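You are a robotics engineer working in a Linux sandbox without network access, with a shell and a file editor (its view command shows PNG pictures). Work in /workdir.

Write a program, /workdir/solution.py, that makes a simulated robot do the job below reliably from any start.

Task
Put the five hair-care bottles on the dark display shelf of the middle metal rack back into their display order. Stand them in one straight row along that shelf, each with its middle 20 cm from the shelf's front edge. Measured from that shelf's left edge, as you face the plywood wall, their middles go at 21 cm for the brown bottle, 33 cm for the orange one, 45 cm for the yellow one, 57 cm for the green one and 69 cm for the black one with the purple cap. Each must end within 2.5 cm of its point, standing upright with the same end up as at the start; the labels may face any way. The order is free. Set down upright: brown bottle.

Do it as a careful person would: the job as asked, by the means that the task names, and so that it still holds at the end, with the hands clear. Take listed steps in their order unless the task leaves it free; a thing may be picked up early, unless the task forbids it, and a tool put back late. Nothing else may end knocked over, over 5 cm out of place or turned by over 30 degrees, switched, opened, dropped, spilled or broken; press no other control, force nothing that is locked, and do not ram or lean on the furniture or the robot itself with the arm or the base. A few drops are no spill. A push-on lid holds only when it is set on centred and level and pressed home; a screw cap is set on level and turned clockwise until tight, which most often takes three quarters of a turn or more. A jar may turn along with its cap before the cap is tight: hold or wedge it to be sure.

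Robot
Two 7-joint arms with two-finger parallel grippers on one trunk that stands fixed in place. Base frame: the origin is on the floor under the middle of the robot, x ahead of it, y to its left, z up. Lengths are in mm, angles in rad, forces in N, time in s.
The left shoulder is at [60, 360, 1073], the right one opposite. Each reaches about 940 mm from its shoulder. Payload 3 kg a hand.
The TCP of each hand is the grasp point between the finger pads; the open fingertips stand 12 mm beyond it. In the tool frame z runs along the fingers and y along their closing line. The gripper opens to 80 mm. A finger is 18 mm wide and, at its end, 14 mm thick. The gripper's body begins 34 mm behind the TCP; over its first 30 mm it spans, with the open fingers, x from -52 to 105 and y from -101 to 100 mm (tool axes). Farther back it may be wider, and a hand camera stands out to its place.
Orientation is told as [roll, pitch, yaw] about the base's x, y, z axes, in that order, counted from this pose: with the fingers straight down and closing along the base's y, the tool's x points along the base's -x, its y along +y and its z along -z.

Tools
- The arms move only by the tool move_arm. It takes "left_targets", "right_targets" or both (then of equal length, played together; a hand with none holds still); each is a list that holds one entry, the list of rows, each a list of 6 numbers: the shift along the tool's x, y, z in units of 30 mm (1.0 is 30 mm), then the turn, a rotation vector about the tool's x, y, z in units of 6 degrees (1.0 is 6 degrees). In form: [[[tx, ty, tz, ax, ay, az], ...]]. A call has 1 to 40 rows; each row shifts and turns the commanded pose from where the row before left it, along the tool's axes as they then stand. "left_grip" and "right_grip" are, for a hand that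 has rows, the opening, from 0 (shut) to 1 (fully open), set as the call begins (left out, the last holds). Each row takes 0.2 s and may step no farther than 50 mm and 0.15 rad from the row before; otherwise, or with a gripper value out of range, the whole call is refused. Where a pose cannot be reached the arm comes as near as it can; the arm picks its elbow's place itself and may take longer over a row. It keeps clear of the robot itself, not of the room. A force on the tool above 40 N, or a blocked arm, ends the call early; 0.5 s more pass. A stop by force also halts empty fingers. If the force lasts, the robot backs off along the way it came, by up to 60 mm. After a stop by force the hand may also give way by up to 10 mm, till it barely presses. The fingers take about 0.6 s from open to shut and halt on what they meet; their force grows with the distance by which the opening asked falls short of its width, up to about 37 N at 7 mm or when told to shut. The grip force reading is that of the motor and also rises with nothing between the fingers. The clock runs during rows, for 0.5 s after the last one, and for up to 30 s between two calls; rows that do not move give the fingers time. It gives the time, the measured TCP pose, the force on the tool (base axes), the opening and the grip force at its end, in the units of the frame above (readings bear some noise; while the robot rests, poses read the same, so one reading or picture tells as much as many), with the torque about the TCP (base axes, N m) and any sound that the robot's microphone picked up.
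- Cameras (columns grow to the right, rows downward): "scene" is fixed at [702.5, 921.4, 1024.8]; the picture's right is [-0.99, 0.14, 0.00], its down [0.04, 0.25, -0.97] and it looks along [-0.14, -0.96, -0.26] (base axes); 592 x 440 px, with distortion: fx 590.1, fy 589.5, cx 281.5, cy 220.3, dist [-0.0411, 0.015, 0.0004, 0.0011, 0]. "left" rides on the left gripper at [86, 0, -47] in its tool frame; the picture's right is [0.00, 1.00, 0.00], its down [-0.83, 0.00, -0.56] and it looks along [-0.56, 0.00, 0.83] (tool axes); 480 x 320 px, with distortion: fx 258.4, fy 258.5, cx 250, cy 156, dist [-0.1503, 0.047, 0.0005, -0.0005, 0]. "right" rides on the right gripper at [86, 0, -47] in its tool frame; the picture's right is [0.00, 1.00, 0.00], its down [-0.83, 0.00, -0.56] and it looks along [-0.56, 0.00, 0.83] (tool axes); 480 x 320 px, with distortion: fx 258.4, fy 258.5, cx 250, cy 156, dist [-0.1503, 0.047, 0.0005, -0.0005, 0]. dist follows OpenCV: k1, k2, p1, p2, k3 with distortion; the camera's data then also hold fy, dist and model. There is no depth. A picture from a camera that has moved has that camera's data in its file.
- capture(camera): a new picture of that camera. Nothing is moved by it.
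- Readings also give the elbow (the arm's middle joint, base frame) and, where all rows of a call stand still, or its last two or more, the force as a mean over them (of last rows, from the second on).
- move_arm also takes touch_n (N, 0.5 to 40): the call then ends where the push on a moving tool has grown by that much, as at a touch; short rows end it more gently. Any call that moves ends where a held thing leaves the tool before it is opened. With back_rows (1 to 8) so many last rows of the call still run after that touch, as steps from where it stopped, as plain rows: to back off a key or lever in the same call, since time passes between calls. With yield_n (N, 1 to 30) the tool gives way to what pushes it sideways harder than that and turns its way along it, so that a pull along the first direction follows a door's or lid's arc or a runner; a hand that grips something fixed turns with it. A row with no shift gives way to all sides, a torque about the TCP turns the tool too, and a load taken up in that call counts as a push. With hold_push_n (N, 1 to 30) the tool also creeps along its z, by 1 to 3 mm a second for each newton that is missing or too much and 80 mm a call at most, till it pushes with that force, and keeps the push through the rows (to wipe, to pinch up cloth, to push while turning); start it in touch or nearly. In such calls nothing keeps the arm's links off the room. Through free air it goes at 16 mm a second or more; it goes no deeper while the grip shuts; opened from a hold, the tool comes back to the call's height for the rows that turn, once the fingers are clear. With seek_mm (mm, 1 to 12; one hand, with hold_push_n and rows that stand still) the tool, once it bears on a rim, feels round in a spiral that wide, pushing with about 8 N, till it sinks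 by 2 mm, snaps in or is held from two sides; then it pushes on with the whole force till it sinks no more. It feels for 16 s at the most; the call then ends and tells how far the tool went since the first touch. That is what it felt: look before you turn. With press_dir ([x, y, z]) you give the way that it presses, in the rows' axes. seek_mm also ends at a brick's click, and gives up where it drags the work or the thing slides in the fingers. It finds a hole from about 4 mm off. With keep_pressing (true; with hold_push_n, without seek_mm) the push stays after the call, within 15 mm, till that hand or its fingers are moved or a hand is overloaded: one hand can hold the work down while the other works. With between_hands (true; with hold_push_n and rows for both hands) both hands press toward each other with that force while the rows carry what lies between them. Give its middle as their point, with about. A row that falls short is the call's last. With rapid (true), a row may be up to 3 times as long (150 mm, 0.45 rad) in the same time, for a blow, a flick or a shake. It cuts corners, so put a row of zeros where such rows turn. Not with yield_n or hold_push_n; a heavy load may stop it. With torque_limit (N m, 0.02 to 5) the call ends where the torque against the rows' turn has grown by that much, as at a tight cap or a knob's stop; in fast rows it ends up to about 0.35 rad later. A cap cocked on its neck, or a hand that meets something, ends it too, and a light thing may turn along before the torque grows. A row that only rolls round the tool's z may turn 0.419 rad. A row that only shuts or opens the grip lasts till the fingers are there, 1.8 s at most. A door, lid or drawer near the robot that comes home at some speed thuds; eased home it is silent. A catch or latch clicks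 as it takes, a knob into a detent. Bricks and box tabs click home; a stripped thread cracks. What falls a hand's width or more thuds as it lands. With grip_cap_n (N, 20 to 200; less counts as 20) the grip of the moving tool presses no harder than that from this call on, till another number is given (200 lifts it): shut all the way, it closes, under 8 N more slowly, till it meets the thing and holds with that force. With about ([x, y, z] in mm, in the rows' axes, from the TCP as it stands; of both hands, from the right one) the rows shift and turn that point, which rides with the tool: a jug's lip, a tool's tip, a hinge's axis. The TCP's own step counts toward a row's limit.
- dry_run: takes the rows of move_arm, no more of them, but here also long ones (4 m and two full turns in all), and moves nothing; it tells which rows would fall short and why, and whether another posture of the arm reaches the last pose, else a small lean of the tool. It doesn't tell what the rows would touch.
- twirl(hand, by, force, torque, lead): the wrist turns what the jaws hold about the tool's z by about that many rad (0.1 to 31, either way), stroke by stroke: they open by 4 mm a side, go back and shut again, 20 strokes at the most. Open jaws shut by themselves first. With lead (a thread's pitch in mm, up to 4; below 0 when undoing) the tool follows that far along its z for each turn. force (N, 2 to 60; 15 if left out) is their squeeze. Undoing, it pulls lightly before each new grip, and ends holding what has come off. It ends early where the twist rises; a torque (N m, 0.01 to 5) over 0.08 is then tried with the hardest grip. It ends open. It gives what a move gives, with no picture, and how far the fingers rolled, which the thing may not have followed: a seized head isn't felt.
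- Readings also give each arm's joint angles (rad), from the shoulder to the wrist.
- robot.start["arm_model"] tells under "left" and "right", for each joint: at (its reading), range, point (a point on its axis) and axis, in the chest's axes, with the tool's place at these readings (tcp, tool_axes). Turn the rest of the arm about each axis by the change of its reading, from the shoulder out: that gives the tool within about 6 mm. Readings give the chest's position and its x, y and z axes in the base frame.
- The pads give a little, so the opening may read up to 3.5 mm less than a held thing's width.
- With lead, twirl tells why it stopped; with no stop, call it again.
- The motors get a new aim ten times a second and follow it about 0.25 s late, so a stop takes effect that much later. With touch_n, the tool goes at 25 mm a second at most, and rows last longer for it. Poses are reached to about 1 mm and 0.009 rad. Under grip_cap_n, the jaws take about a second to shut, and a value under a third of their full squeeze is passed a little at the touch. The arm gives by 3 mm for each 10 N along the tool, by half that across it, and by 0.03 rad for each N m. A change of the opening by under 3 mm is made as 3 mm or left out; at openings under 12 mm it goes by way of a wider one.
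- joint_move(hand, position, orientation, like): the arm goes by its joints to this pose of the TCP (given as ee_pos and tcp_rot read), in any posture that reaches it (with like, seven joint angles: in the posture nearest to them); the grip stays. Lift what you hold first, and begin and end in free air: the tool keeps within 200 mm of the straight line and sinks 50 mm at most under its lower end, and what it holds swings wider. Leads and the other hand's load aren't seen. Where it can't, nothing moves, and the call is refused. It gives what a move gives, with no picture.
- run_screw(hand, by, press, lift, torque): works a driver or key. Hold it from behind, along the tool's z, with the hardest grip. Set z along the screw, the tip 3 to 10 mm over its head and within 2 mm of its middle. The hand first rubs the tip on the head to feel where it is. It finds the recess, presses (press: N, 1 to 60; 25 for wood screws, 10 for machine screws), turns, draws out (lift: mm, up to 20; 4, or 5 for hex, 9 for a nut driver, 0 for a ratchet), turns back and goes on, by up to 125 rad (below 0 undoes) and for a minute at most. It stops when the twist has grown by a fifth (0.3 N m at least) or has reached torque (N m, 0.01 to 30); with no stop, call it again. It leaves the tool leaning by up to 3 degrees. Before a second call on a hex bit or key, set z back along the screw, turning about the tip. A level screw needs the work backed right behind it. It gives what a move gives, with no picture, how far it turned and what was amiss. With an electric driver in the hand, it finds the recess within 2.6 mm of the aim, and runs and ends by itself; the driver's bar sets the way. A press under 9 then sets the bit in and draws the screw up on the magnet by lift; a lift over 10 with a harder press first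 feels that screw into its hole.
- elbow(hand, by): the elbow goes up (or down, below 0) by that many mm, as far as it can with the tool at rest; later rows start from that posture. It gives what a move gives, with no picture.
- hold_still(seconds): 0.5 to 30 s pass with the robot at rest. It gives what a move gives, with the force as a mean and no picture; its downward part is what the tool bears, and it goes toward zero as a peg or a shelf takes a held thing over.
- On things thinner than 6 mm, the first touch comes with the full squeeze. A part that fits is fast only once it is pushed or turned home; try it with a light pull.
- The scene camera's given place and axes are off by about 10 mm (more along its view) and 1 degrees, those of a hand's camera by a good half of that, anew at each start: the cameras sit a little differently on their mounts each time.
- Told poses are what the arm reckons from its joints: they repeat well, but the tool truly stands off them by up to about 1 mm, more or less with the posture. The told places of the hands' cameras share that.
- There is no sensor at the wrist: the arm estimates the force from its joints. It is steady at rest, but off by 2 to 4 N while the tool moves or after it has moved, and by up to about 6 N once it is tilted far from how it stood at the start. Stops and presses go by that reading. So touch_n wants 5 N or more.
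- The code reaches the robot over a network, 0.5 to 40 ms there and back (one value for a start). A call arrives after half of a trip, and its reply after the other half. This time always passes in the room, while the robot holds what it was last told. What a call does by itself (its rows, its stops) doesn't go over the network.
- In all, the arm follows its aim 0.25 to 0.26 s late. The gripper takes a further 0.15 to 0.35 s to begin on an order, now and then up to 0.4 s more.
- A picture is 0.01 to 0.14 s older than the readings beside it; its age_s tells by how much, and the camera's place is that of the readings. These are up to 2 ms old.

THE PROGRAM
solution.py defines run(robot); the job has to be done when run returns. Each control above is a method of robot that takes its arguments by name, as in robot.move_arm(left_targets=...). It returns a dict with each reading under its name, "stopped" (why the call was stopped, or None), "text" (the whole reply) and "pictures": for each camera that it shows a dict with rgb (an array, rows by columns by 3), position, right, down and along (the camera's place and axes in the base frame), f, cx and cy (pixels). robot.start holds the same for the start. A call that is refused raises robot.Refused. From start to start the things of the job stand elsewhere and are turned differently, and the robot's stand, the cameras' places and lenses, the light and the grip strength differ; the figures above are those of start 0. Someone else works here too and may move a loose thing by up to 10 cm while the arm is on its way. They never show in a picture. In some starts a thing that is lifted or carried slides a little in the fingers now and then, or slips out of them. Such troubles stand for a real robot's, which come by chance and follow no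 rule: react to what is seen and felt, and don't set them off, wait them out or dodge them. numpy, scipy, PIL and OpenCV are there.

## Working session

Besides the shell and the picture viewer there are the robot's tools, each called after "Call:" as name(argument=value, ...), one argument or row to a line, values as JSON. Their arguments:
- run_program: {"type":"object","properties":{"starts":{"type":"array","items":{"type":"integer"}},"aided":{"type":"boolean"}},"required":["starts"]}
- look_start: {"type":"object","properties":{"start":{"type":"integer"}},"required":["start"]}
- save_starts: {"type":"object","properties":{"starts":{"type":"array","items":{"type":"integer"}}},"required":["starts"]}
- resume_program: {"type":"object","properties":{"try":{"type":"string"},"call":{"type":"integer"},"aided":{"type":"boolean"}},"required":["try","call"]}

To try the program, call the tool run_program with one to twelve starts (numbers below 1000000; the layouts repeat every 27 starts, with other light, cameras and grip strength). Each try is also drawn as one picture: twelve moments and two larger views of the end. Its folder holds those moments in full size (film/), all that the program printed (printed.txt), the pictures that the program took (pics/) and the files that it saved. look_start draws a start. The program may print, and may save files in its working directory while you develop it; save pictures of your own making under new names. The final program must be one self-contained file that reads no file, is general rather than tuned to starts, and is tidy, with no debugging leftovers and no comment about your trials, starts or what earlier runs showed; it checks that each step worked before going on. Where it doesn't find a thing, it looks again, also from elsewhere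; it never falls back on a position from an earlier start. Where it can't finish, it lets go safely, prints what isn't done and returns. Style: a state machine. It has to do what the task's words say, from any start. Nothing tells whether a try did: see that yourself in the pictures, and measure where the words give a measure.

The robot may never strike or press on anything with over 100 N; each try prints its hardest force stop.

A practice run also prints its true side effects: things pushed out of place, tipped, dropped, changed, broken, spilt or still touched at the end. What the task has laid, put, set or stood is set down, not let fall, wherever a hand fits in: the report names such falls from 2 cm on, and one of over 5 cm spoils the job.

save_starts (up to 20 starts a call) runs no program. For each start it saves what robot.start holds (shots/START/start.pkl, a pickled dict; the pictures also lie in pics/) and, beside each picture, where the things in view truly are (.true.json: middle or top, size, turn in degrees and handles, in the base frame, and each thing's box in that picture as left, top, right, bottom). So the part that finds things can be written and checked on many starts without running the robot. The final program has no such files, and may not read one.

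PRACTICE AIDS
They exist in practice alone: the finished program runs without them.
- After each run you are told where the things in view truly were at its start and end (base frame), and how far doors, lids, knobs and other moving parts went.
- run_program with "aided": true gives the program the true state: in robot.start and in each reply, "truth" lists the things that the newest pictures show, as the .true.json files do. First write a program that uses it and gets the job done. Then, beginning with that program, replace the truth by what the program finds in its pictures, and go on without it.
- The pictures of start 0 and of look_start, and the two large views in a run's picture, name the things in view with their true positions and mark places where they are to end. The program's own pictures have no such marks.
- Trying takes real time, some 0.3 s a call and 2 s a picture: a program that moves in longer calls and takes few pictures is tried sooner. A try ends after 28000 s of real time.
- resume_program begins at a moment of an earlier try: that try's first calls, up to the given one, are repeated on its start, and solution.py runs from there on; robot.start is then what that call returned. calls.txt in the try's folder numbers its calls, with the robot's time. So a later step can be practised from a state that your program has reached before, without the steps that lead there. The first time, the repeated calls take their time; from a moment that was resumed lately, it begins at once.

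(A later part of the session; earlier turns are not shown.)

View /workdir/pics/t.png

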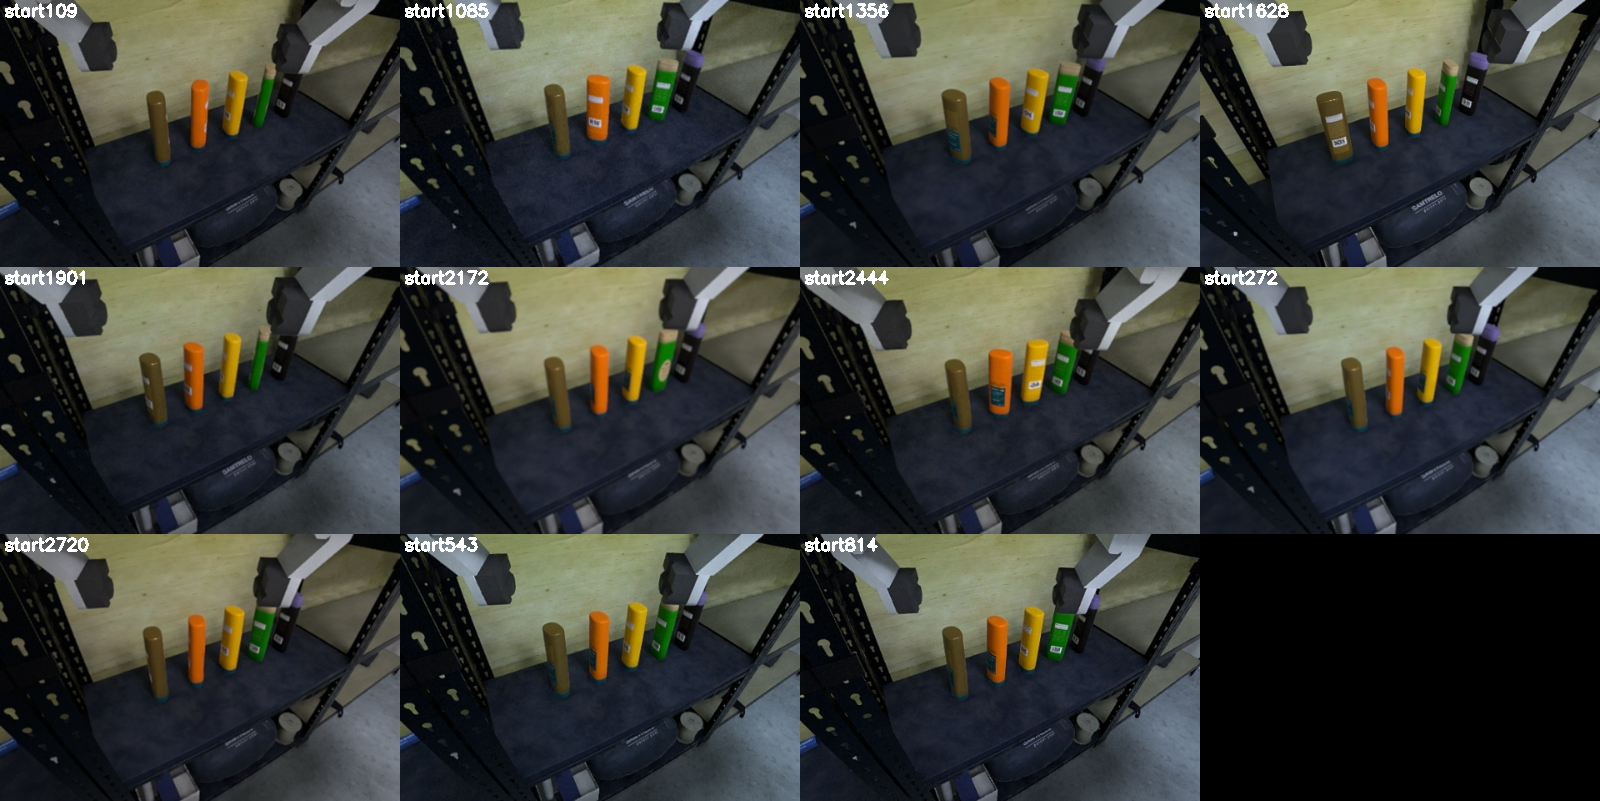

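Call:
run_program(
  starts=[27000,32704,40509,54037,70213,90006,110716,136367],
)

```text
start 27000: the program ran to its end; ended at 315 s after 353 calls; force stops 0; side effects: none; picture: runs/017_start27000/film.png
truly, at the start (base frame, mm): conditioner bottle middle [592.0, 69.0, 706.0], turned -168.0 degrees; middle rack display shelf top [728.0, -1.0, 600.0], turned -90.0 degrees; conditioner bottle middle [666.0, 281.0, 706.0], turned 102.0 degrees; conditioner bottle middle [666.0, 152.0, 706.0], turned -77.0 degrees; shampoo bottle middle [594.0, -285.0, 703.0], turned 0.0 degrees; shampoo bottle middle [669.0, -169.0, 705.0], turned 0.0 degrees; flip lid middle [594.0, -285.0, 810.0], turned to -0.0 degrees (shut 0.0, open 165.0); flip lid middle [669.0, -169.0, 815.0], turned to -0.0 degrees (shut 0.0, open 165.0); flip lid middle [666.0, 152.0, 605.0], turned to 0.0 degrees (shut 0.0, open 165.0); flip lid middle [666.0, 281.0, 605.0], turned to 0.0 degrees (shut 0.0, open 165.0); flip lid middle [592.0, 69.0, 605.0], turned to 0.0 degrees (shut 0.0, open 165.0)
truly, at the end (base frame, mm): conditioner bottle middle [751.0, 0.0, 706.0], turned -168.0 degrees; middle rack display shelf top [728.0, -1.0, 600.0], turned -90.0 degrees; conditioner bottle middle [752.0, 120.0, 706.0], turned -153.0 degrees; conditioner bottle middle [754.0, 239.0, 706.0], turned -2.0 degrees; shampoo bottle middle [753.0, -119.0, 703.0], turned 45.0 degrees; shampoo bottle middle [751.0, -239.0, 705.0], turned 0.0 degrees; flip lid middle [751.0, -240.0, 815.0], turned to -0.0 degrees (shut 0.0, open 165.0)
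truly, parts that move: flip lid turns from 0 (shut) to 165 (open) degrees: -0 at the start, -0 to -0 on the way, -0 at the end; flip lid turns from 0 (shut) to 165 (open) degrees: -0 at the start, -0 to -0 on the way, -0 at the end; flip lid turns from 0 (shut) to 165 (open) degrees: 0 at the start, 0 to 0 on the way, 0 at the end; flip lid turns from 0 (shut) to 165 (open) degrees: 0 at the start, 0 to 0 on the way, 0 at the end; flip lid turns from 0 (shut) to 165 (open) degrees: 0 at the start, 0 to 0 on the way, 0 at the end; flip lid turns from 0 (shut) to 165 (open) degrees: -0 at the start, -0 to -0 on the way, -0 at the end; flip lid turns from 0 (shut) to 165 (open) degrees: -0 at the start, -0 to -0 on the way, -0 at the end; flip lid turns from 0 (shut) to 165 (open) degrees: -0 at the start, -0 to -0 on the way, -0 at the end
Done: all five bottles stand at their places.

start 32704: the program ran to its end; ended at 310 s after 343 calls; force stops 0; side effects: none; picture: runs/017_start32704/film.png
truly, at the start (base frame, mm): conditioner bottle middle [586.0, -11.0, 706.0], turned 125.0 degrees; middle rack display shelf top [728.0, 0.0, 600.0], turned -90.0 degrees; conditioner bottle middle [776.0, 233.0, 706.0], turned -112.0 degrees; conditioner bottle middle [585.0, 81.0, 706.0], turned 157.0 degrees; shampoo bottle middle [587.0, -233.0, 703.0], turned 0.0 degrees; shampoo bottle middle [652.0, -148.0, 705.0], turned 0.0 degrees; flip lid middle [587.0, -233.0, 810.0], turned to -0.0 degrees (shut 0.0, open 165.0); flip lid middle [652.0, -148.0, 815.0], turned to -0.0 degrees (shut 0.0, open 165.0); flip lid middle [585.0, 81.0, 605.0], turned to 0.0 degrees (shut 0.0, open 165.0); flip lid middle [776.0, 233.0, 605.0], turned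 to 0.0 degrees (shut 0.0, open 165.0); flip lid middle [586.0, -11.0, 605.0], turned to 0.0 degrees (shut 0.0, open 165.0)
truly, at the end (base frame, mm): conditioner bottle middle [751.0, 1.0, 706.0], turned 170.0 degrees; middle rack display shelf top [728.0, 0.0, 600.0], turned -90.0 degrees; conditioner bottle middle [750.0, 120.0, 706.0], turned -172.0 degrees; conditioner bottle middle [752.0, 239.0, 706.0], turned 172.0 degrees; shampoo bottle middle [751.0, -119.0, 703.0], turned -45.0 degrees; shampoo bottle middle [752.0, -240.0, 705.0], turned 0.0 degrees; flip lid middle [752.0, -240.0, 815.0], turned to -0.0 degrees (shut 0.0, open 165.0); flip lid middle [751.0, -120.0, 810.0], turned to -0.0 degrees (shut 0.0, open 165.0)
truly, parts that move: flip lid turns from 0 (shut) to 165 (open) degrees: -0 at the start, -0 to -0 on the way, -0 at the end; flip lid turns from 0 (shut) to 165 (open) degrees: -0 at the start, -0 to -0 on the way, -0 at the end; flip lid turns from 0 (shut) to 165 (open) degrees: 0 at the start, 0 to 0 on the way, 0 at the end; flip lid turns from 0 (shut) to 165 (open) degrees: 0 at the start, 0 to 0 on the way, 0 at the end; flip lid turns from 0 (shut) to 165 (open) degrees: 0 at the start, 0 to 0 on the way, 0 at the end; flip lid turns from 0 (shut) to 165 (open) degrees: -0 at the start, -0 to -0 on the way, -0 at the end; flip lid turns from 0 (shut) to 165 (open) degrees: -0 at the start, -0 to -0 on the way, -0 at the end; flip lid turns from 0 (shut) to 165 (open) degrees: -0 at the start, -0 to -0 on the way, -0 at the end
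Done: all five bottles stand at their places.

start 40509: the program ran to its end; ended at 289 s after 309 calls; force stops 0; side effects: none; picture: runs/017_start40509/film.png
truly, at the start (base frame, mm): conditioner bottle middle [758.0, 85.0, 706.0], turned 173.0 degrees; middle rack display shelf top [778.0, -1.0, 600.0], turned -90.0 degrees; conditioner bottle middle [883.0, 221.0, 706.0], turned -60.0 degrees; conditioner bottle middle [654.0, 186.0, 706.0], turned 148.0 degrees; shampoo bottle middle [705.0, -197.0, 703.0], turned 0.0 degrees; shampoo bottle middle [690.0, -109.0, 705.0], turned 0.0 degrees; flip lid middle [690.0, -109.0, 815.0], turned to -0.0 degrees (shut 0.0, open 165.0); flip lid middle [705.0, -197.0, 810.0], turned to -0.0 degrees (shut 0.0, open 165.0); flip lid middle [654.0, 186.0, 605.0], turned to 0.0 degrees (shut 0.0, open 165.0); flip lid middle [758.0, 85.0, 605.0], turned to 0.0 degrees (shut 0.0, open 165.0); flip lid middle [883.0, 221.0, 605.0], turned to 0.0 degrees (shut 0.0, open 165.0)
truly, at the end (base frame, mm): conditioner bottle middle [802.0, -1.0, 706.0], turned 173.0 degrees; middle rack display shelf top [778.0, -1.0, 600.0], turned -90.0 degrees; conditioner bottle middle [802.0, 117.0, 706.0], turned -91.0 degrees; conditioner bottle middle [800.0, 240.0, 706.0], turned 178.0 degrees; shampoo bottle middle [800.0, -122.0, 703.0], turned 45.0 degrees; shampoo bottle middle [802.0, -240.0, 705.0], turned 0.0 degrees; flip lid middle [802.0, -240.0, 815.0], turned to -0.0 degrees (shut 0.0, open 165.0)
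truly, parts that move: flip lid turns from 0 (shut) to 165 (open) degrees: -0 at the start, -0 to -0 on the way, -0 at the end; flip lid turns from 0 (shut) to 165 (open) degrees: -0 at the start, -0 to -0 on the way, -0 at the end; flip lid turns from 0 (shut) to 165 (open) degrees: 0 at the start, 0 to 0 on the way, 0 at the end; flip lid turns from 0 (shut) to 165 (open) degrees: 0 at the start, 0 to 0 on the way, 0 at the end; flip lid turns from 0 (shut) to 165 (open) degrees: 0 at the start, 0 to 0 on the way, 0 at the end; flip lid turns from 0 (shut) to 165 (open) degrees: 0 at the start, 0 to 0 on the way, 0 at the end; flip lid turns from 0 (shut) to 165 (open) degrees: 0 at the start, 0 to 0 on the way, 0 at the end; flip lid turns from 0 (shut) to 165 (open) degrees: 0 at the start, 0 to 0 on the way, 0 at the end
Done: all five bottles stand at their places.

start 54037: the program ran to its end; ended at 309 s after 349 calls; force stops 0; side effects: none; picture: runs/017_start54037/film.png
truly, at the start (base frame, mm): conditioner bottle middle [681.0, -46.0, 706.0], turned -96.0 degrees; middle rack display shelf top [728.0, -50.0, 600.0], turned -90.0 degrees; conditioner bottle middle [583.0, 232.0, 706.0], turned 171.0 degrees; conditioner bottle middle [608.0, 12.0, 706.0], turned 62.0 degrees; shampoo bottle middle [595.0, -292.0, 703.0], turned 0.0 degrees; shampoo bottle middle [628.0, -189.0, 705.0], turned 0.0 degrees; flip lid middle [595.0, -292.0, 810.0], turned to -0.0 degrees (shut 0.0, open 165.0); flip lid middle [628.0, -189.0, 815.0], turned to -0.0 degrees (shut 0.0, open 165.0); flip lid middle [608.0, 12.0, 605.0], turned to 0.0 degrees (shut 0.0, open 165.0); flip lid middle [681.0, -46.0, 605.0], turned to 0.0 degrees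 (shut 0.0, open 165.0)
truly, at the end (base frame, mm): conditioner bottle middle [750.0, -51.0, 706.0], turned -126.0 degrees; middle rack display shelf top [728.0, -50.0, 600.0], turned -90.0 degrees; conditioner bottle middle [751.0, 66.0, 706.0], turned -174.0 degrees; conditioner bottle middle [751.0, 188.0, 706.0], turned 1.0 degrees; shampoo bottle middle [752.0, -173.0, 703.0], turned 45.0 degrees; shampoo bottle middle [751.0, -291.0, 705.0], turned 0.0 degrees; flip lid middle [750.0, -291.0, 815.0], turned to -0.0 degrees (shut 0.0, open 165.0); flip lid middle [752.0, -173.0, 810.0], turned to -0.0 degrees (shut 0.0, open 165.0)
truly, parts that move: flip lid turns from 0 (shut) to 165 (open) degrees: -0 at the start, -0 to -0 on the way, -0 at the end; flip lid turns from 0 (shut) to 165 (open) degrees: -0 at the start, -0 to -0 on the way, -0 at the end; flip lid turns from 0 (shut) to 165 (open) degrees: 0 at the start, 0 to 0 on the way, 0 at the end; flip lid turns from 0 (shut) to 165 (open) degrees: 0 at the start, 0 to 0 on the way, 0 at the end; flip lid turns from 0 (shut) to 165 (open) degrees: 0 at the start, 0 to 0 on the way, 0 at the end; flip lid turns from 0 (shut) to 165 (open) degrees: -0 at the start, -0 to -0 on the way, -0 at the end; flip lid turns from 0 (shut) to 165 (open) degrees: -0 at the start, -0 to -0 on the way, -0 at the end; flip lid turns from 0 (shut) to 165 (open) degrees: -0 at the start, -0 to -0 on the way, -0 at the end
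Done: all five bottles stand at their places.

start 70213: the program ran to its end; ended at 302 s after 335 calls; force stops 0; side effects: none; picture: runs/017_start70213/film.png
truly, at the start (base frame, mm): conditioner bottle middle [668.0, 0.0, 706.0], turned -124.0 degrees; middle rack display shelf top [728.0, -1.0, 600.0], turned -90.0 degrees; conditioner bottle middle [581.0, 289.0, 706.0], turned -93.0 degrees; conditioner bottle middle [644.0, 101.0, 706.0], turned 74.0 degrees; shampoo bottle middle [704.0, -261.0, 703.0], turned 0.0 degrees; shampoo bottle middle [633.0, -150.0, 705.0], turned 0.0 degrees; flip lid middle [633.0, -150.0, 815.0], turned to -0.0 degrees (shut 0.0, open 165.0); flip lid middle [704.0, -261.0, 810.0], turned to -0.0 degrees (shut 0.0, open 165.0); flip lid middle [581.0, 289.0, 605.0], turned to 0.0 degrees (shut 0.0, open 165.0); flip lid middle [644.0, 101.0, 605.0], turned to 0.0 degrees (shut 0.0, open 165.0); flip lid middle [668.0, 0.0, 605.0], turned to 0.0 degrees (shut 0.0, open 165.0)
truly, at the end (base frame, mm): conditioner bottle middle [753.0, -1.0, 706.0], turned -169.0 degrees; middle rack display shelf top [728.0, -1.0, 600.0], turned -90.0 degrees; conditioner bottle middle [752.0, 120.0, 706.0], turned -168.0 degrees; conditioner bottle middle [753.0, 240.0, 706.0], turned 14.0 degrees; shampoo bottle middle [751.0, -121.0, 703.0], turned 0.0 degrees; shampoo bottle middle [750.0, -242.0, 705.0], turned -1.0 degrees; flip lid middle [750.0, -243.0, 815.0], turned to -0.0 degrees (shut 0.0, open 165.0); flip lid middle [751.0, -121.0, 810.0], turned to -0.0 degrees (shut 0.0, open 165.0)
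truly, parts that move: flip lid turns from 0 (shut) to 165 (open) degrees: -0 at the start, -0 to -0 on the way, -0 at the end; flip lid turns from 0 (shut) to 165 (open) degrees: -0 at the start, -0 to -0 on the way, -0 at the end; flip lid turns from 0 (shut) to 165 (open) degrees: 0 at the start, 0 to 0 on the way, 0 at the end; flip lid turns from 0 (shut) to 165 (open) degrees: 0 at the start, 0 to 0 on the way, 0 at the end; flip lid turns from 0 (shut) to 165 (open) degrees: 0 at the start, 0 to 0 on the way, 0 at the end; flip lid turns from 0 (shut) to 165 (open) degrees: 0 at the start, 0 to 0 on the way, 0 at the end; flip lid turns from 0 (shut) to 165 (open) degrees: -0 at the start, -0 to -0 on the way, -0 at the end; flip lid turns from 0 (shut) to 165 (open) degrees: -0 at the start, -0 to -0 on the way, -0 at the end
Done: all five bottles stand at their places.

start 90006: the program ran to its end; ended at 338 s after 370 calls; force stops 0; side effects: none; picture: runs/017_start90006/film.png
truly, at the start (base frame, mm): conditioner bottle middle [636.0, 113.0, 706.0], turned -46.0 degrees; middle rack display shelf top [729.0, 49.0, 600.0], turned -90.0 degrees; conditioner bottle middle [840.0, 356.0, 706.0], turned 7.0 degrees; conditioner bottle middle [648.0, 220.0, 706.0], turned -91.0 degrees; shampoo bottle middle [669.0, -238.0, 703.0], turned 0.0 degrees; shampoo bottle middle [650.0, -46.0, 705.0], turned 0.0 degrees; flip lid middle [669.0, -238.0, 810.0], turned to -0.0 degrees (shut 0.0, open 165.0); flip lid middle [650.0, -46.0, 815.0], turned to -0.0 degrees (shut 0.0, open 165.0); flip lid middle [648.0, 220.0, 605.0], turned to 0.0 degrees (shut 0.0, open 165.0); flip lid middle [636.0, 113.0, 605.0], turned to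 0.0 degrees (shut 0.0, open 165.0); flip lid middle [840.0, 355.0, 605.0], turned to 0.0 degrees (shut 0.0, open 165.0)
truly, at the end (base frame, mm): conditioner bottle middle [752.0, 49.0, 706.0], turned -2.0 degrees; middle rack display shelf top [729.0, 49.0, 600.0], turned -90.0 degrees; conditioner bottle middle [751.0, 167.0, 706.0], turned -83.0 degrees; conditioner bottle middle [751.0, 291.0, 706.0], turned -2.0 degrees; shampoo bottle middle [750.0, -70.0, 703.0], turned -45.0 degrees; shampoo bottle middle [750.0, -190.0, 705.0], turned 0.0 degrees; flip lid middle [750.0, -190.0, 815.0], turned to -0.0 degrees (shut 0.0, open 165.0)
truly, parts that move: flip lid turns from 0 (shut) to 165 (open) degrees: -0 at the start, -0 to -0 on the way, -0 at the end; flip lid turns from 0 (shut) to 165 (open) degrees: -0 at the start, -0 to -0 on the way, -0 at the end; flip lid turns from 0 (shut) to 165 (open) degrees: 0 at the start, 0 to 0 on the way, 0 at the end; flip lid turns from 0 (shut) to 165 (open) degrees: 0 at the start, 0 to 0 on the way, 0 at the end; flip lid turns from 0 (shut) to 165 (open) degrees: 0 at the start, 0 to 0 on the way, 0 at the end; flip lid turns from 0 (shut) to 165 (open) degrees: -0 at the start, -0 to -0 on the way, -0 at the end; flip lid turns from 0 (shut) to 165 (open) degrees: -0 at the start, -0 to -0 on the way, -0 at the end; flip lid turns from 0 (shut) to 165 (open) degrees: -0 at the start, -0 to -0 on the way, -0 at the end
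Done: all five bottles stand at their places.

start 110716: the program ran to its end; ended at 338 s after 391 calls; force stops 0; side effects: none; picture: runs/017_start110716/film.png
truly, at the start (base frame, mm): conditioner bottle middle [639.0, -65.0, 706.0], turned 142.0 degrees; middle rack display shelf top [678.0, -1.0, 600.0], turned -90.0 degrees; conditioner bottle middle [566.0, 190.0, 706.0], turned -127.0 degrees; conditioner bottle middle [582.0, 91.0, 706.0], turned -177.0 degrees; shampoo bottle middle [616.0, -308.0, 703.0], turned 0.0 degrees; shampoo bottle middle [533.0, -166.0, 705.0], turned 0.0 degrees; flip lid middle [533.0, -166.0, 815.0], turned to -0.0 degrees (shut 0.0, open 165.0); flip lid middle [616.0, -308.0, 810.0], turned to -0.0 degrees (shut 0.0, open 165.0); flip lid middle [566.0, 190.0, 605.0], turned to 0.0 degrees (shut 0.0, open 165.0); flip lid middle [582.0, 91.0, 605.0], turned to 0.0 degrees (shut 0.0, open 165.0)
truly, at the end (base frame, mm): conditioner bottle middle [701.0, 1.0, 706.0], turned 172.0 degrees; middle rack display shelf top [678.0, -1.0, 600.0], turned -90.0 degrees; conditioner bottle middle [701.0, 117.0, 706.0], turned 161.0 degrees; conditioner bottle middle [701.0, 241.0, 706.0], turned -177.0 degrees; shampoo bottle middle [702.0, -122.0, 703.0], turned -45.0 degrees; shampoo bottle middle [702.0, -242.0, 705.0], turned 0.0 degrees; flip lid middle [702.0, -242.0, 815.0], turned to -0.0 degrees (shut 0.0, open 165.0); flip lid middle [701.0, -122.0, 810.0], turned to -0.0 degrees (shut 0.0, open 165.0)
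truly, parts that move: flip lid turns from 0 (shut) to 165 (open) degrees: -0 at the start, -0 to -0 on the way, -0 at the end; flip lid turns from 0 (shut) to 165 (open) degrees: -0 at the start, -0 to -0 on the way, -0 at the end; flip lid turns from 0 (shut) to 165 (open) degrees: 0 at the start, 0 to 0 on the way, 0 at the end; flip lid turns from 0 (shut) to 165 (open) degrees: 0 at the start, 0 to 0 on the way, 0 at the end; flip lid turns from 0 (shut) to 165 (open) degrees: 0 at the start, 0 to 0 on the way, 0 at the end; flip lid turns from 0 (shut) to 165 (open) degrees: -0 at the start, -0 to -0 on the way, -0 at the end; flip lid turns from 0 (shut) to 165 (open) degrees: -0 at the start, -0 to -0 on the way, -0 at the end; flip lid turns from 0 (shut) to 165 (open) degrees: -0 at the start, -0 to -0 on the way, -0 at the end
The orange bottle slid in the fingers.
The brown bottle slid in the fingers.
The brown bottle slid in the fingers.
Done: all five bottles stand at their places.

start 136367: the program ran to its end; ended at 303 s after 321 calls; force stops 0; side effects: none; picture: runs/017_start136367/film.png
truly, at the start (base frame, mm): conditioner bottle middle [642.0, -1.0, 706.0], turned 140.0 degrees; middle rack display shelf top [728.0, 0.0, 600.0], turned -90.0 degrees; conditioner bottle middle [825.0, 225.0, 706.0], turned 157.0 degrees; conditioner bottle middle [619.0, 185.0, 706.0], turned -170.0 degrees; shampoo bottle middle [697.0, -257.0, 703.0], turned 0.0 degrees; shampoo bottle middle [586.0, -141.0, 705.0], turned 0.0 degrees; flip lid middle [697.0, -257.0, 810.0], turned to -0.0 degrees (shut 0.0, open 165.0); flip lid middle [586.0, -141.0, 815.0], turned to -0.0 degrees (shut 0.0, open 165.0); flip lid middle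 [619.0, 185.0, 605.0], turned to 0.0 degrees (shut 0.0, open 165.0); flip lid middle [825.0, 225.0, 605.0], turned to 0.0 degrees (shut 0.0, open 165.0); flip lid middle [642.0, -1.0, 605.0], turned to 0.0 degrees (shut 0.0, open 165.0)
truly, at the end (base frame, mm): conditioner bottle middle [751.0, -1.0, 706.0], turned 170.0 degrees; middle rack display shelf top [728.0, 0.0, 600.0], turned -90.0 degrees; conditioner bottle middle [752.0, 118.0, 706.0], turned 171.0 degrees; conditioner bottle middle [751.0, 238.0, 706.0], turned -170.0 degrees; shampoo bottle middle [751.0, -121.0, 703.0], turned 0.0 degrees; shampoo bottle middle [750.0, -240.0, 705.0], turned 1.0 degrees; flip lid middle [750.0, -240.0, 815.0], turned to -0.0 degrees (shut 0.0, open 165.0); flip lid middle [751.0, -121.0, 810.0], turned to -0.0 degrees (shut 0.0, open 165.0)
truly, parts that move: flip lid turns from 0 (shut) to 165 (open) degrees: -0 at the start, -0 to -0 on the way, -0 at the end; flip lid turns from 0 (shut) to 165 (open) degrees: -0 at the start, -0 to -0 on the way, -0 at the end; flip lid turns from 0 (shut) to 165 (open) degrees: 0 at the start, 0 to 0 on the way, 0 at the end; flip lid turns from 0 (shut) to 165 (open) degrees: 0 at the start, 0 to 0 on the way, 0 at the end; flip lid turns from 0 (shut) to 165 (open) degrees: 0 at the start, 0 to 0 on the way, 0 at the end; flip lid turns from 0 (shut) to 165 (open) degrees: -0 at the start, -0 to -0 on the way, -0 at the end; flip lid turns from 0 (shut) to 165 (open) degrees: -0 at the start, -0 to -0 on the way, -0 at the end; flip lid turns from 0 (shut) to 165 (open) degrees: -0 at the start, -0 to -0 on the way, -0 at the end
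The black bottle slid in the fingers.
Done: all five bottles stand at their places.
```

Call:
run_program(
  starts=[189018,243262,324021,405049,513023,648024,783025,945026],
)

```text
start 189018: the program ran to its end; ended at 301 s after 359 calls; force stops 0; side effects: none; picture: runs/018_start189018/film.png
truly, at the start (base frame, mm): conditioner bottle middle [576.0, 74.0, 706.0], turned -95.0 degrees; middle rack display shelf top [728.0, 0.0, 600.0], turned -90.0 degrees; conditioner bottle middle [697.0, 306.0, 706.0], turned -111.0 degrees; conditioner bottle middle [626.0, 169.0, 706.0], turned -35.0 degrees; shampoo bottle middle [599.0, -202.0, 703.0], turned 0.0 degrees; shampoo bottle middle [649.0, -113.0, 705.0], turned 0.0 degrees; flip lid middle [599.0, -202.0, 810.0], turned to -0.0 degrees (shut 0.0, open 165.0); flip lid middle [649.0, -113.0, 815.0], turned to -0.0 degrees (shut 0.0, open 165.0); flip lid middle [626.0, 169.0, 605.0], turned to 0.0 degrees (shut 0.0, open 165.0); flip lid middle [697.0, 306.0, 605.0], turned to 0.0 degrees (shut 0.0, open 165.0); flip lid middle [576.0, 74.0, 605.0], turned to 0.0 degrees (shut 0.0, open 165.0)
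truly, at the end (base frame, mm): conditioner bottle middle [751.0, 0.0, 706.0], turned -125.0 degrees; middle rack display shelf top [728.0, 0.0, 600.0], turned -90.0 degrees; conditioner bottle middle [751.0, 121.0, 706.0], turned -172.0 degrees; conditioner bottle middle [751.0, 239.0, 706.0], turned -5.0 degrees; shampoo bottle middle [750.0, -120.0, 703.0], turned 45.0 degrees; shampoo bottle middle [751.0, -240.0, 705.0], turned 0.0 degrees; flip lid middle [751.0, -240.0, 815.0], turned to -0.0 degrees (shut 0.0, open 165.0); flip lid middle [750.0, -120.0, 810.0], turned to -0.0 degrees (shut 0.0, open 165.0)
truly, parts that move: flip lid turns from 0 (shut) to 165 (open) degrees: -0 at the start, -0 to -0 on the way, -0 at the end; flip lid turns from 0 (shut) to 165 (open) degrees: -0 at the start, -0 to -0 on the way, -0 at the end; flip lid turns from 0 (shut) to 165 (open) degrees: 0 at the start, 0 to 0 on the way, 0 at the end; flip lid turns from 0 (shut) to 165 (open) degrees: 0 at the start, 0 to 0 on the way, 0 at the end; flip lid turns from 0 (shut) to 165 (open) degrees: 0 at the start, 0 to 0 on the way, 0 at the end; flip lid turns from 0 (shut) to 165 (open) degrees: -0 at the start, -0 to -0 on the way, -0 at the end; flip lid turns from 0 (shut) to 165 (open) degrees: -0 at the start, -0 to -0 on the way, -0 at the end; flip lid turns from 0 (shut) to 165 (open) degrees: -0 at the start, -0 to -0 on the way, -0 at the end
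Done: all five bottles stand at their places.

start 243262: the program ran to its end; ended at 341 s after 385 calls; force stops 0; side effects: none; picture: runs/018_start243262/film.png
truly, at the start (base frame, mm): conditioner bottle middle [588.0, 69.0, 706.0], turned -47.0 degrees; middle rack display shelf top [728.0, 100.0, 600.0], turned -90.0 degrees; conditioner bottle middle [762.0, 366.0, 706.0], turned -41.0 degrees; conditioner bottle middle [612.0, 164.0, 706.0], turned 134.0 degrees; shampoo bottle middle [649.0, -262.0, 703.0], turned 0.0 degrees; shampoo bottle middle [691.0, -84.0, 705.0], turned 0.0 degrees; flip lid middle [649.0, -262.0, 810.0], turned to -0.0 degrees (shut 0.0, open 165.0); flip lid middle [691.0, -84.0, 815.0], turned to -0.0 degrees (shut 0.0, open 165.0); flip lid middle [612.0, 164.0, 605.0], turned to 0.0 degrees (shut 0.0, open 165.0); flip lid middle [762.0, 366.0, 605.0], turned to 0.0 degrees (shut 0.0, open 165.0); flip lid middle [588.0, 69.0, 605.0], turned to 0.0 degrees (shut 0.0, open 165.0)
truly, at the end (base frame, mm): conditioner bottle middle [751.0, 97.0, 706.0], turned -3.0 degrees; middle rack display shelf top [728.0, 100.0, 600.0], turned -90.0 degrees; conditioner bottle middle [750.0, 219.0, 706.0], turned -10.0 degrees; conditioner bottle middle [750.0, 338.0, 706.0], turned 178.0 degrees; shampoo bottle middle [750.0, -21.0, 703.0], turned 30.0 degrees; shampoo bottle middle [751.0, -138.0, 705.0], turned 0.0 degrees; flip lid middle [751.0, -139.0, 815.0], turned to -0.0 degrees (shut 0.0, open 165.0)
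truly, parts that move: flip lid turns from 0 (shut) to 165 (open) degrees: -0 at the start, -0 to -0 on the way, -0 at the end; flip lid turns from 0 (shut) to 165 (open) degrees: -0 at the start, -0 to -0 on the way, -0 at the end; flip lid turns from 0 (shut) to 165 (open) degrees: 0 at the start, 0 to 0 on the way, 0 at the end; flip lid turns from 0 (shut) to 165 (open) degrees: 0 at the start, 0 to 0 on the way, 0 at the end; flip lid turns from 0 (shut) to 165 (open) degrees: 0 at the start, 0 to 0 on the way, 0 at the end; flip lid turns from 0 (shut) to 165 (open) degrees: -0 at the start, -0 to -0 on the way, -0 at the end; flip lid turns from 0 (shut) to 165 (open) degrees: -0 at the start, -0 to -0 on the way, -0 at the end; flip lid turns from 0 (shut) to 165 (open) degrees: -0 at the start, -0 to -0 on the way, -0 at the end
The yellow bottle slid in the fingers.
The yellow bottle slid in the fingers.
Done: all five bottles stand at their places.

start 324021: the program ran to its end; ended at 306 s after 354 calls; force stops 0; side effects: none; picture: runs/018_start324021/film.png
truly, at the start (base frame, mm): conditioner bottle middle [595.0, -75.0, 706.0], turned 17.0 degrees; middle rack display shelf top [728.0, -1.0, 600.0], turned -90.0 degrees; conditioner bottle middle [738.0, 224.0, 706.0], turned -80.0 degrees; conditioner bottle middle [664.0, 109.0, 706.0], turned -93.0 degrees; shampoo bottle middle [598.0, -301.0, 703.0], turned 0.0 degrees; shampoo bottle middle [664.0, -148.0, 705.0], turned 0.0 degrees; flip lid middle [598.0, -301.0, 810.0], turned to -0.0 degrees (shut 0.0, open 165.0); flip lid middle [664.0, -148.0, 815.0], turned to -0.0 degrees (shut 0.0, open 165.0); flip lid middle [595.0, -76.0, 605.0], turned to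 0.0 degrees (shut 0.0, open 165.0); flip lid middle [664.0, 109.0, 605.0], turned to 0.0 degrees (shut 0.0, open 165.0); flip lid middle [738.0, 224.0, 605.0], turned to 0.0 degrees (shut 0.0, open 165.0)
truly, at the end (base frame, mm): conditioner bottle middle [752.0, -1.0, 706.0], turned 2.0 degrees; middle rack display shelf top [728.0, -1.0, 600.0], turned -90.0 degrees; conditioner bottle middle [752.0, 118.0, 706.0], turned -5.0 degrees; conditioner bottle middle [749.0, 239.0, 706.0], turned -94.0 degrees; shampoo bottle middle [752.0, -121.0, 703.0], turned 43.0 degrees; shampoo bottle middle [752.0, -240.0, 705.0], turned 0.0 degrees; flip lid middle [752.0, -240.0, 815.0], turned to -0.0 degrees (shut 0.0, open 165.0); flip lid middle [753.0, -121.0, 810.0], turned to -0.0 degrees (shut 0.0, open 165.0)
truly, parts that move: flip lid turns from 0 (shut) to 165 (open) degrees: -0 at the start, -0 to -0 on the way, -0 at the end; flip lid turns from 0 (shut) to 165 (open) degrees: -0 at the start, -0 to -0 on the way, -0 at the end; flip lid turns from 0 (shut) to 165 (open) degrees: 0 at the start, 0 to 0 on the way, 0 at the end; flip lid turns from 0 (shut) to 165 (open) degrees: 0 at the start, 0 to 0 on the way, 0 at the end; flip lid turns from 0 (shut) to 165 (open) degrees: 0 at the start, 0 to 0 on the way, 0 at the end; flip lid turns from 0 (shut) to 165 (open) degrees: -0 at the start, -0 to -0 on the way, -0 at the end; flip lid turns from 0 (shut) to 165 (open) degrees: -0 at the start, -0 to -0 on the way, -0 at the end; flip lid turns from 0 (shut) to 165 (open) degrees: -0 at the start, -0 to -0 on the way, -0 at the end
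The brown bottle slid in the fingers.
Done: all five bottles stand at their places.

start 405049: the program ran to its end; ended at 322 s after 384 calls; force stops 0; side effects: none; picture: runs/018_start405049/film.png
truly, at the start (base frame, mm): conditioner bottle middle [623.0, 32.0, 706.0], turned 47.0 degrees; middle rack display shelf top [728.0, -1.0, 600.0], turned -90.0 degrees; conditioner bottle middle [766.0, 295.0, 706.0], turned 17.0 degrees; conditioner bottle middle [580.0, 186.0, 706.0], turned -135.0 degrees; shampoo bottle middle [575.0, -263.0, 703.0], turned 0.0 degrees; shampoo bottle middle [588.0, -77.0, 705.0], turned 0.0 degrees; flip lid middle [575.0, -263.0, 810.0], turned to -0.0 degrees (shut 0.0, open 165.0); flip lid middle [588.0, -77.0, 815.0], turned to -0.0 degrees (shut 0.0, open 165.0); flip lid middle [580.0, 186.0, 605.0], turned to 0.0 degrees (shut 0.0, open 165.0); flip lid middle [766.0, 294.0, 605.0], turned to 0.0 degrees (shut 0.0, open 165.0); flip lid middle [623.0, 32.0, 605.0], turned to 0.0 degrees (shut 0.0, open 165.0)
truly, at the end (base frame, mm): conditioner bottle middle [752.0, 2.0, 706.0], turned 2.0 degrees; middle rack display shelf top [728.0, -1.0, 600.0], turned -90.0 degrees; conditioner bottle middle [753.0, 120.0, 706.0], turned 2.0 degrees; conditioner bottle middle [753.0, 240.0, 706.0], turned 180.0 degrees; shampoo bottle middle [751.0, -120.0, 703.0], turned -45.0 degrees; shampoo bottle middle [750.0, -243.0, 705.0], turned 1.0 degrees; flip lid middle [750.0, -243.0, 815.0], turned to -0.0 degrees (shut 0.0, open 165.0); flip lid middle [751.0, -120.0, 810.0], turned to -0.0 degrees (shut 0.0, open 165.0)
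truly, parts that move: flip lid turns from 0 (shut) to 165 (open) degrees: -0 at the start, -0 to -0 on the way, -0 at the end; flip lid turns from 0 (shut) to 165 (open) degrees: -0 at the start, -0 to -0 on the way, -0 at the end; flip lid turns from 0 (shut) to 165 (open) degrees: 0 at the start, 0 to 0 on the way, 0 at the end; flip lid turns from 0 (shut) to 165 (open) degrees: 0 at the start, 0 to 0 on the way, 0 at the end; flip lid turns from 0 (shut) to 165 (open) degrees: 0 at the start, 0 to 0 on the way, 0 at the end; flip lid turns from 0 (shut) to 165 (open) degrees: 0 at the start, 0 to 0 on the way, 0 at the end; flip lid turns from 0 (shut) to 165 (open) degrees: 0 at the start, 0 to 0 on the way, 0 at the end; flip lid turns from 0 (shut) to 165 (open) degrees: 0 at the start, 0 to 0 on the way, 0 at the end
The black bottle slid in the fingers.
The black bottle slid in the fingers.
Done: all five bottles stand at their places.

start 513023: the program ran to its end; ended at 301 s after 347 calls; force stops 0; side effects: none; picture: runs/018_start513023/film.png
truly, at the start (base frame, mm): conditioner bottle middle [653.0, 28.0, 706.0], turned 46.0 degrees; middle rack display shelf top [728.0, -1.0, 600.0], turned -90.0 degrees; conditioner bottle middle [577.0, 334.0, 706.0], turned 0.0 degrees; conditioner bottle middle [637.0, 217.0, 706.0], turned -50.0 degrees; shampoo bottle middle [612.0, -239.0, 703.0], turned 0.0 degrees; shampoo bottle middle [622.0, -90.0, 705.0], turned 0.0 degrees; flip lid middle [612.0, -239.0, 810.0], turned to -0.0 degrees (shut 0.0, open 165.0); flip lid middle [622.0, -90.0, 815.0], turned to -0.0 degrees (shut 0.0, open 165.0); flip lid middle [577.0, 333.0, 605.0], turned to 0.0 degrees (shut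 0.0, open 165.0); flip lid middle [637.0, 217.0, 605.0], turned to 0.0 degrees (shut 0.0, open 165.0); flip lid middle [653.0, 28.0, 605.0], turned to 0.0 degrees (shut 0.0, open 165.0)
truly, at the end (base frame, mm): conditioner bottle middle [751.0, 0.0, 706.0], turned 1.0 degrees; middle rack display shelf top [728.0, -1.0, 600.0], turned -90.0 degrees; conditioner bottle middle [753.0, 121.0, 706.0], turned -90.0 degrees; conditioner bottle middle [753.0, 240.0, 706.0], turned -5.0 degrees; shampoo bottle middle [753.0, -120.0, 703.0], turned -45.0 degrees; shampoo bottle middle [751.0, -239.0, 705.0], turned 0.0 degrees; flip lid middle [751.0, -240.0, 815.0], turned to -0.0 degrees (shut 0.0, open 165.0); flip lid middle [752.0, -120.0, 810.0], turned to -0.0 degrees (shut 0.0, open 165.0)
truly, parts that move: flip lid turns from 0 (shut) to 165 (open) degrees: -0 at the start, -0 to -0 on the way, -0 at the end; flip lid turns from 0 (shut) to 165 (open) degrees: -0 at the start, -0 to -0 on the way, -0 at the end; flip lid turns from 0 (shut) to 165 (open) degrees: 0 at the start, 0 to 0 on the way, 0 at the end; flip lid turns from 0 (shut) to 165 (open) degrees: 0 at the start, 0 to 0 on the way, 0 at the end; flip lid turns from 0 (shut) to 165 (open) degrees: 0 at the start, 0 to 0 on the way, 0 at the end; flip lid turns from 0 (shut) to 165 (open) degrees: -0 at the start, -0 to -0 on the way, -0 at the end; flip lid turns from 0 (shut) to 165 (open) degrees: -0 at the start, -0 to -0 on the way, -0 at the end; flip lid turns from 0 (shut) to 165 (open) degrees: -0 at the start, -0 to -0 on the way, -0 at the end
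Done: all five bottles stand at their places.

start 648024: the program ran to its end; ended at 344 s after 391 calls; force stops 0; side effects: none; picture: runs/018_start648024/film.png
truly, at the start (base frame, mm): conditioner bottle middle [524.0, 11.0, 706.0], turned 80.0 degrees; conditioner bottle middle [603.0, 220.0, 706.0], turned -86.0 degrees; conditioner bottle middle [617.0, 124.0, 706.0], turned -42.0 degrees; shampoo bottle middle [561.0, -252.0, 703.0], turned 0.0 degrees; shampoo bottle middle [600.0, -30.0, 705.0], turned 0.0 degrees; flip lid middle [561.0, -252.0, 810.0], turned to -0.0 degrees (shut 0.0, open 165.0); flip lid middle [600.0, -30.0, 815.0], turned to -0.0 degrees (shut 0.0, open 165.0); flip lid middle [603.0, 220.0, 605.0], turned to 0.0 degrees (shut 0.0, open 165.0); flip lid middle [617.0, 124.0, 605.0], turned to 0.0 degrees (shut 0.0, open 165.0)
truly, at the end (base frame, mm): conditioner bottle middle [705.0, 50.0, 706.0], turned 8.0 degrees; middle rack display shelf top [679.0, 49.0, 600.0], turned -90.0 degrees; conditioner bottle middle [702.0, 168.0, 706.0], turned -11.0 degrees; conditioner bottle middle [704.0, 288.0, 706.0], turned -12.0 degrees; shampoo bottle middle [701.0, -71.0, 703.0], turned 15.0 degrees; shampoo bottle middle [701.0, -190.0, 705.0], turned 0.0 degrees; flip lid middle [701.0, -189.0, 818.0], turned to 10.0 degrees (shut 0.0, open 165.0)
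truly, parts that move: flip lid turns from 0 (shut) to 165 (open) degrees: -0 at the start, -0 to -0 on the way, -0 at the end; flip lid turns from 0 (shut) to 165 (open) degrees: -0 at the start, -0 to -0 on the way, -0 at the end; flip lid turns from 0 (shut) to 165 (open) degrees: 0 at the start, 0 to 0 on the way, 0 at the end; flip lid turns from 0 (shut) to 165 (open) degrees: 0 at the start, 0 to 0 on the way, 0 at the end; flip lid turns from 0 (shut) to 165 (open) degrees: 0 at the start, 0 to 0 on the way, 0 at the end; flip lid turns from 0 (shut) to 165 (open) degrees: -0 at the start, -0 to -0 on the way, -0 at the end; flip lid turns from 0 (shut) to 165 (open) degrees: -0 at the start, -0 to -0 on the way, -0 at the end; flip lid turns from 0 (shut) to 165 (open) degrees: -0 at the start, -0 to -0 on the way, -0 at the end
The black bottle slid in the fingers.
The yellow bottle slid in the fingers.
Done: all five bottles stand at their places.

start 783025: the program ran to its end; ended at 322 s after 369 calls; force stops 0; side effects: none; picture: runs/018_start783025/film.png
truly, at the start (base frame, mm): conditioner bottle middle [608.0, 90.0, 706.0], turned 15.0 degrees; middle rack display shelf top [728.0, -1.0, 600.0], turned -90.0 degrees; conditioner bottle middle [792.0, 237.0, 706.0], turned 161.0 degrees; conditioner bottle middle [603.0, 201.0, 706.0], turned -82.0 degrees; shampoo bottle middle [642.0, -233.0, 703.0], turned 0.0 degrees; shampoo bottle middle [580.0, -79.0, 705.0], turned 0.0 degrees; flip lid middle [642.0, -233.0, 810.0], turned to -0.0 degrees (shut 0.0, open 165.0); flip lid middle [580.0, -79.0, 815.0], turned to -0.0 degrees (shut 0.0, open 165.0); flip lid middle [603.0, 201.0, 605.0], turned to 0.0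 degrees (shut 0.0, open 165.0); flip lid middle [608.0, 89.0, 605.0], turned to 0.0 degrees (shut 0.0, open 165.0); flip lid middle [792.0, 237.0, 605.0], turned to 0.0 degrees (shut 0.0, open 165.0)
truly, at the end (base frame, mm): conditioner bottle middle [752.0, 2.0, 706.0], turned 0.0 degrees; middle rack display shelf top [728.0, -1.0, 600.0], turned -90.0 degrees; conditioner bottle middle [752.0, 121.0, 706.0], turned 161.0 degrees; conditioner bottle middle [753.0, 238.0, 706.0], turned -7.0 degrees; shampoo bottle middle [750.0, -128.0, 703.0], turned 1.0 degrees; shampoo bottle middle [749.0, -240.0, 705.0], turned 0.0 degrees; flip lid middle [749.0, -240.0, 815.0], turned to -0.0 degrees (shut 0.0, open 165.0); flip lid middle [750.0, -128.0, 810.0], turned to -0.0 degrees (shut 0.0, open 165.0)
truly, parts that move: flip lid turns from 0 (shut) to 165 (open) degrees: -0 at the start, -0 to -0 on the way, -0 at the end; flip lid turns from 0 (shut) to 165 (open) degrees: -0 at the start, -0 to -0 on the way, -0 at the end; flip lid turns from 0 (shut) to 165 (open) degrees: 0 at the start, 0 to 0 on the way, 0 at the end; flip lid turns from 0 (shut) to 165 (open) degrees: 0 at the start, 0 to 0 on the way, 0 at the end; flip lid turns from 0 (shut) to 165 (open) degrees: 0 at the start, 0 to 0 on the way, 0 at the end; flip lid turns from 0 (shut) to 165 (open) degrees: 0 at the start, 0 to 0 on the way, 0 at the end; flip lid turns from 0 (shut) to 165 (open) degrees: -0 at the start, -0 to -0 on the way, -0 at the end; flip lid turns from 0 (shut) to 165 (open) degrees: -0 at the start, -0 to -0 on the way, -0 at the end
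The green bottle slid in the fingers.
The green bottle slid in the fingers.
Done: all five bottles stand at their places.

start 945026: the program ran to its end; ended at 286 s after 331 calls; force stops 0; side effects: none; picture: runs/018_start945026/film.png
truly, at the start (base frame, mm): conditioner bottle middle [704.0, 4.0, 706.0], turned 0.0 degrees; middle rack display shelf top [779.0, 50.0, 600.0], turned -90.0 degrees; conditioner bottle middle [843.0, 310.0, 706.0], turned 85.0 degrees; conditioner bottle middle [716.0, 124.0, 706.0], turned 151.0 degrees; shampoo bottle middle [775.0, -158.0, 703.0], turned 0.0 degrees; shampoo bottle middle [638.0, -54.0, 705.0], turned 0.0 degrees; flip lid middle [638.0, -54.0, 815.0], turned to -0.0 degrees (shut 0.0, open 165.0); flip lid middle [775.0, -158.0, 810.0], turned to -0.0 degrees (shut 0.0, open 165.0); flip lid middle [716.0, 124.0, 605.0], turned to 0.0 degrees (shut 0.0, open 165.0); flip lid middle [704.0, 4.0, 605.0], turned to 0.0 degrees (shut 0.0, open 165.0); flip lid middle [843.0, 310.0, 605.0], turned to 0.0 degrees (shut 0.0, open 165.0)
truly, at the end (base frame, mm): conditioner bottle middle [801.0, 50.0, 706.0], turned 0.0 degrees; middle rack display shelf top [779.0, 50.0, 600.0], turned -90.0 degrees; conditioner bottle middle [802.0, 171.0, 706.0], turned -20.0 degrees; conditioner bottle middle [802.0, 290.0, 706.0], turned 166.0 degrees; shampoo bottle middle [803.0, -72.0, 703.0], turned 15.0 degrees; shampoo bottle middle [804.0, -191.0, 705.0], turned 0.0 degrees; flip lid middle [804.0, -192.0, 815.0], turned to -0.0 degrees (shut 0.0, open 165.0)
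truly, parts that move: flip lid turns from 0 (shut) to 165 (open) degrees: -0 at the start, -0 to -0 on the way, -0 at the end; flip lid turns from 0 (shut) to 165 (open) degrees: -0 at the start, -0 to -0 on the way, -0 at the end; flip lid turns from 0 (shut) to 165 (open) degrees: 0 at the start, 0 to 0 on the way, 0 at the end; flip lid turns from 0 (shut) to 165 (open) degrees: 0 at the start, 0 to 0 on the way, 0 at the end; flip lid turns from 0 (shut) to 165 (open) degrees: 0 at the start, 0 to 0 on the way, 0 at the end; flip lid turns from 0 (shut) to 165 (open) degrees: -0 at the start, -0 to -0 on the way, -0 at the end; flip lid turns from 0 (shut) to 165 (open) degrees: -0 at the start, -0 to -0 on the way, -0 at the end; flip lid turns from 0 (shut) to 165 (open) degrees: -0 at the start, -0 to -0 on the way, -0 at the end
Done: all five bottles stand at their places.
```

```bash
cd /workdir && head -c 1500 runs/018_start648024/calls.txt; echo; wc -l runs/018_start648024/calls.txt; ls runs/018_start648024/pics | wc -l; cat runs/018_start648024/pics/050_*.json | head -40
```

```text
1 1.8 s move_arm
2 4.1 s move_arm
3 4.1 s capture
4 4.2 s capture
5 6.6 s move_arm
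6 6.6 s capture
7 6.7 s capture
8 9.3 s move_arm
9 9.3 s capture
10 9.4 s capture
11 11.8 s move_arm
12 11.8 s capture
13 11.9 s capture
14 14.2 s move_arm
15 14.3 s capture
16 14.3 s capture
17 32.1 s move_arm
18 32.1 s capture
19 32.2 s capture
20 34.7 s joint_move
21 38.5 s move_arm
22 39.8 s joint_move
23 40.9 s move_arm
24 41.0 s capture
25 41.0 s capture
26 42.5 s move_arm
27 42.6 s capture
28 42.6 s capture
29 45.7 s move_arm
30 45.8 s capture
31 45.8 s capture
32 48.0 s move_arm
33 48.0 s capture
34 48.1 s capture
35 49.5 s move_arm
36 49.5 s capture
37 49.6 s capture
38 51.4 s move_arm
39 51.4 s capture
40 51.5 s capture
41 53.1 s move_arm
42 53.2 s capture
43 53.2 s capture
44 54.8 s move_arm
45 54.9 s capture
46 54.9 s capture
47 56.6 s move_arm
48 56.6 s capture
49 56.7 s capture
50 58.5 s move_arm
51 58.5 s capture
52 58.6 s capture
53 60.4 s move_arm
54 60.4 s capture
55 60.5 s capture
56 62.2 s move_arm
57 62.2 s capture
58 62.3 s capture
59 63.5 s move_arm
60 64.8 s move_arm
61 67.1 s move_arm
62 67.1 s capture
63 67.2 s capture
64 68.7 s move_arm
65 69.9 s move_arm
66 69.9 s capture
67 70.0 s capture
68 71.4 s move_arm
69 71.4 s capture
70 71.5 s capture
71 73.0 s move_arm
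72 73.0 s capture
73 73.1 s capture
74 74.8 s move_arm
75 74.8 s capture
76 74.9 s capture
77 76.7 s move_arm
78 76.8 s capture
79 76.8 s capture
80 78.7 s move_arm
81 78.7 s capture
82 78.8 s capture
83 80.6
391 runs/018_start648024/calls.txt
478cat: 'runs/018_start648024/pics/050_*.json': No such file or directory
```

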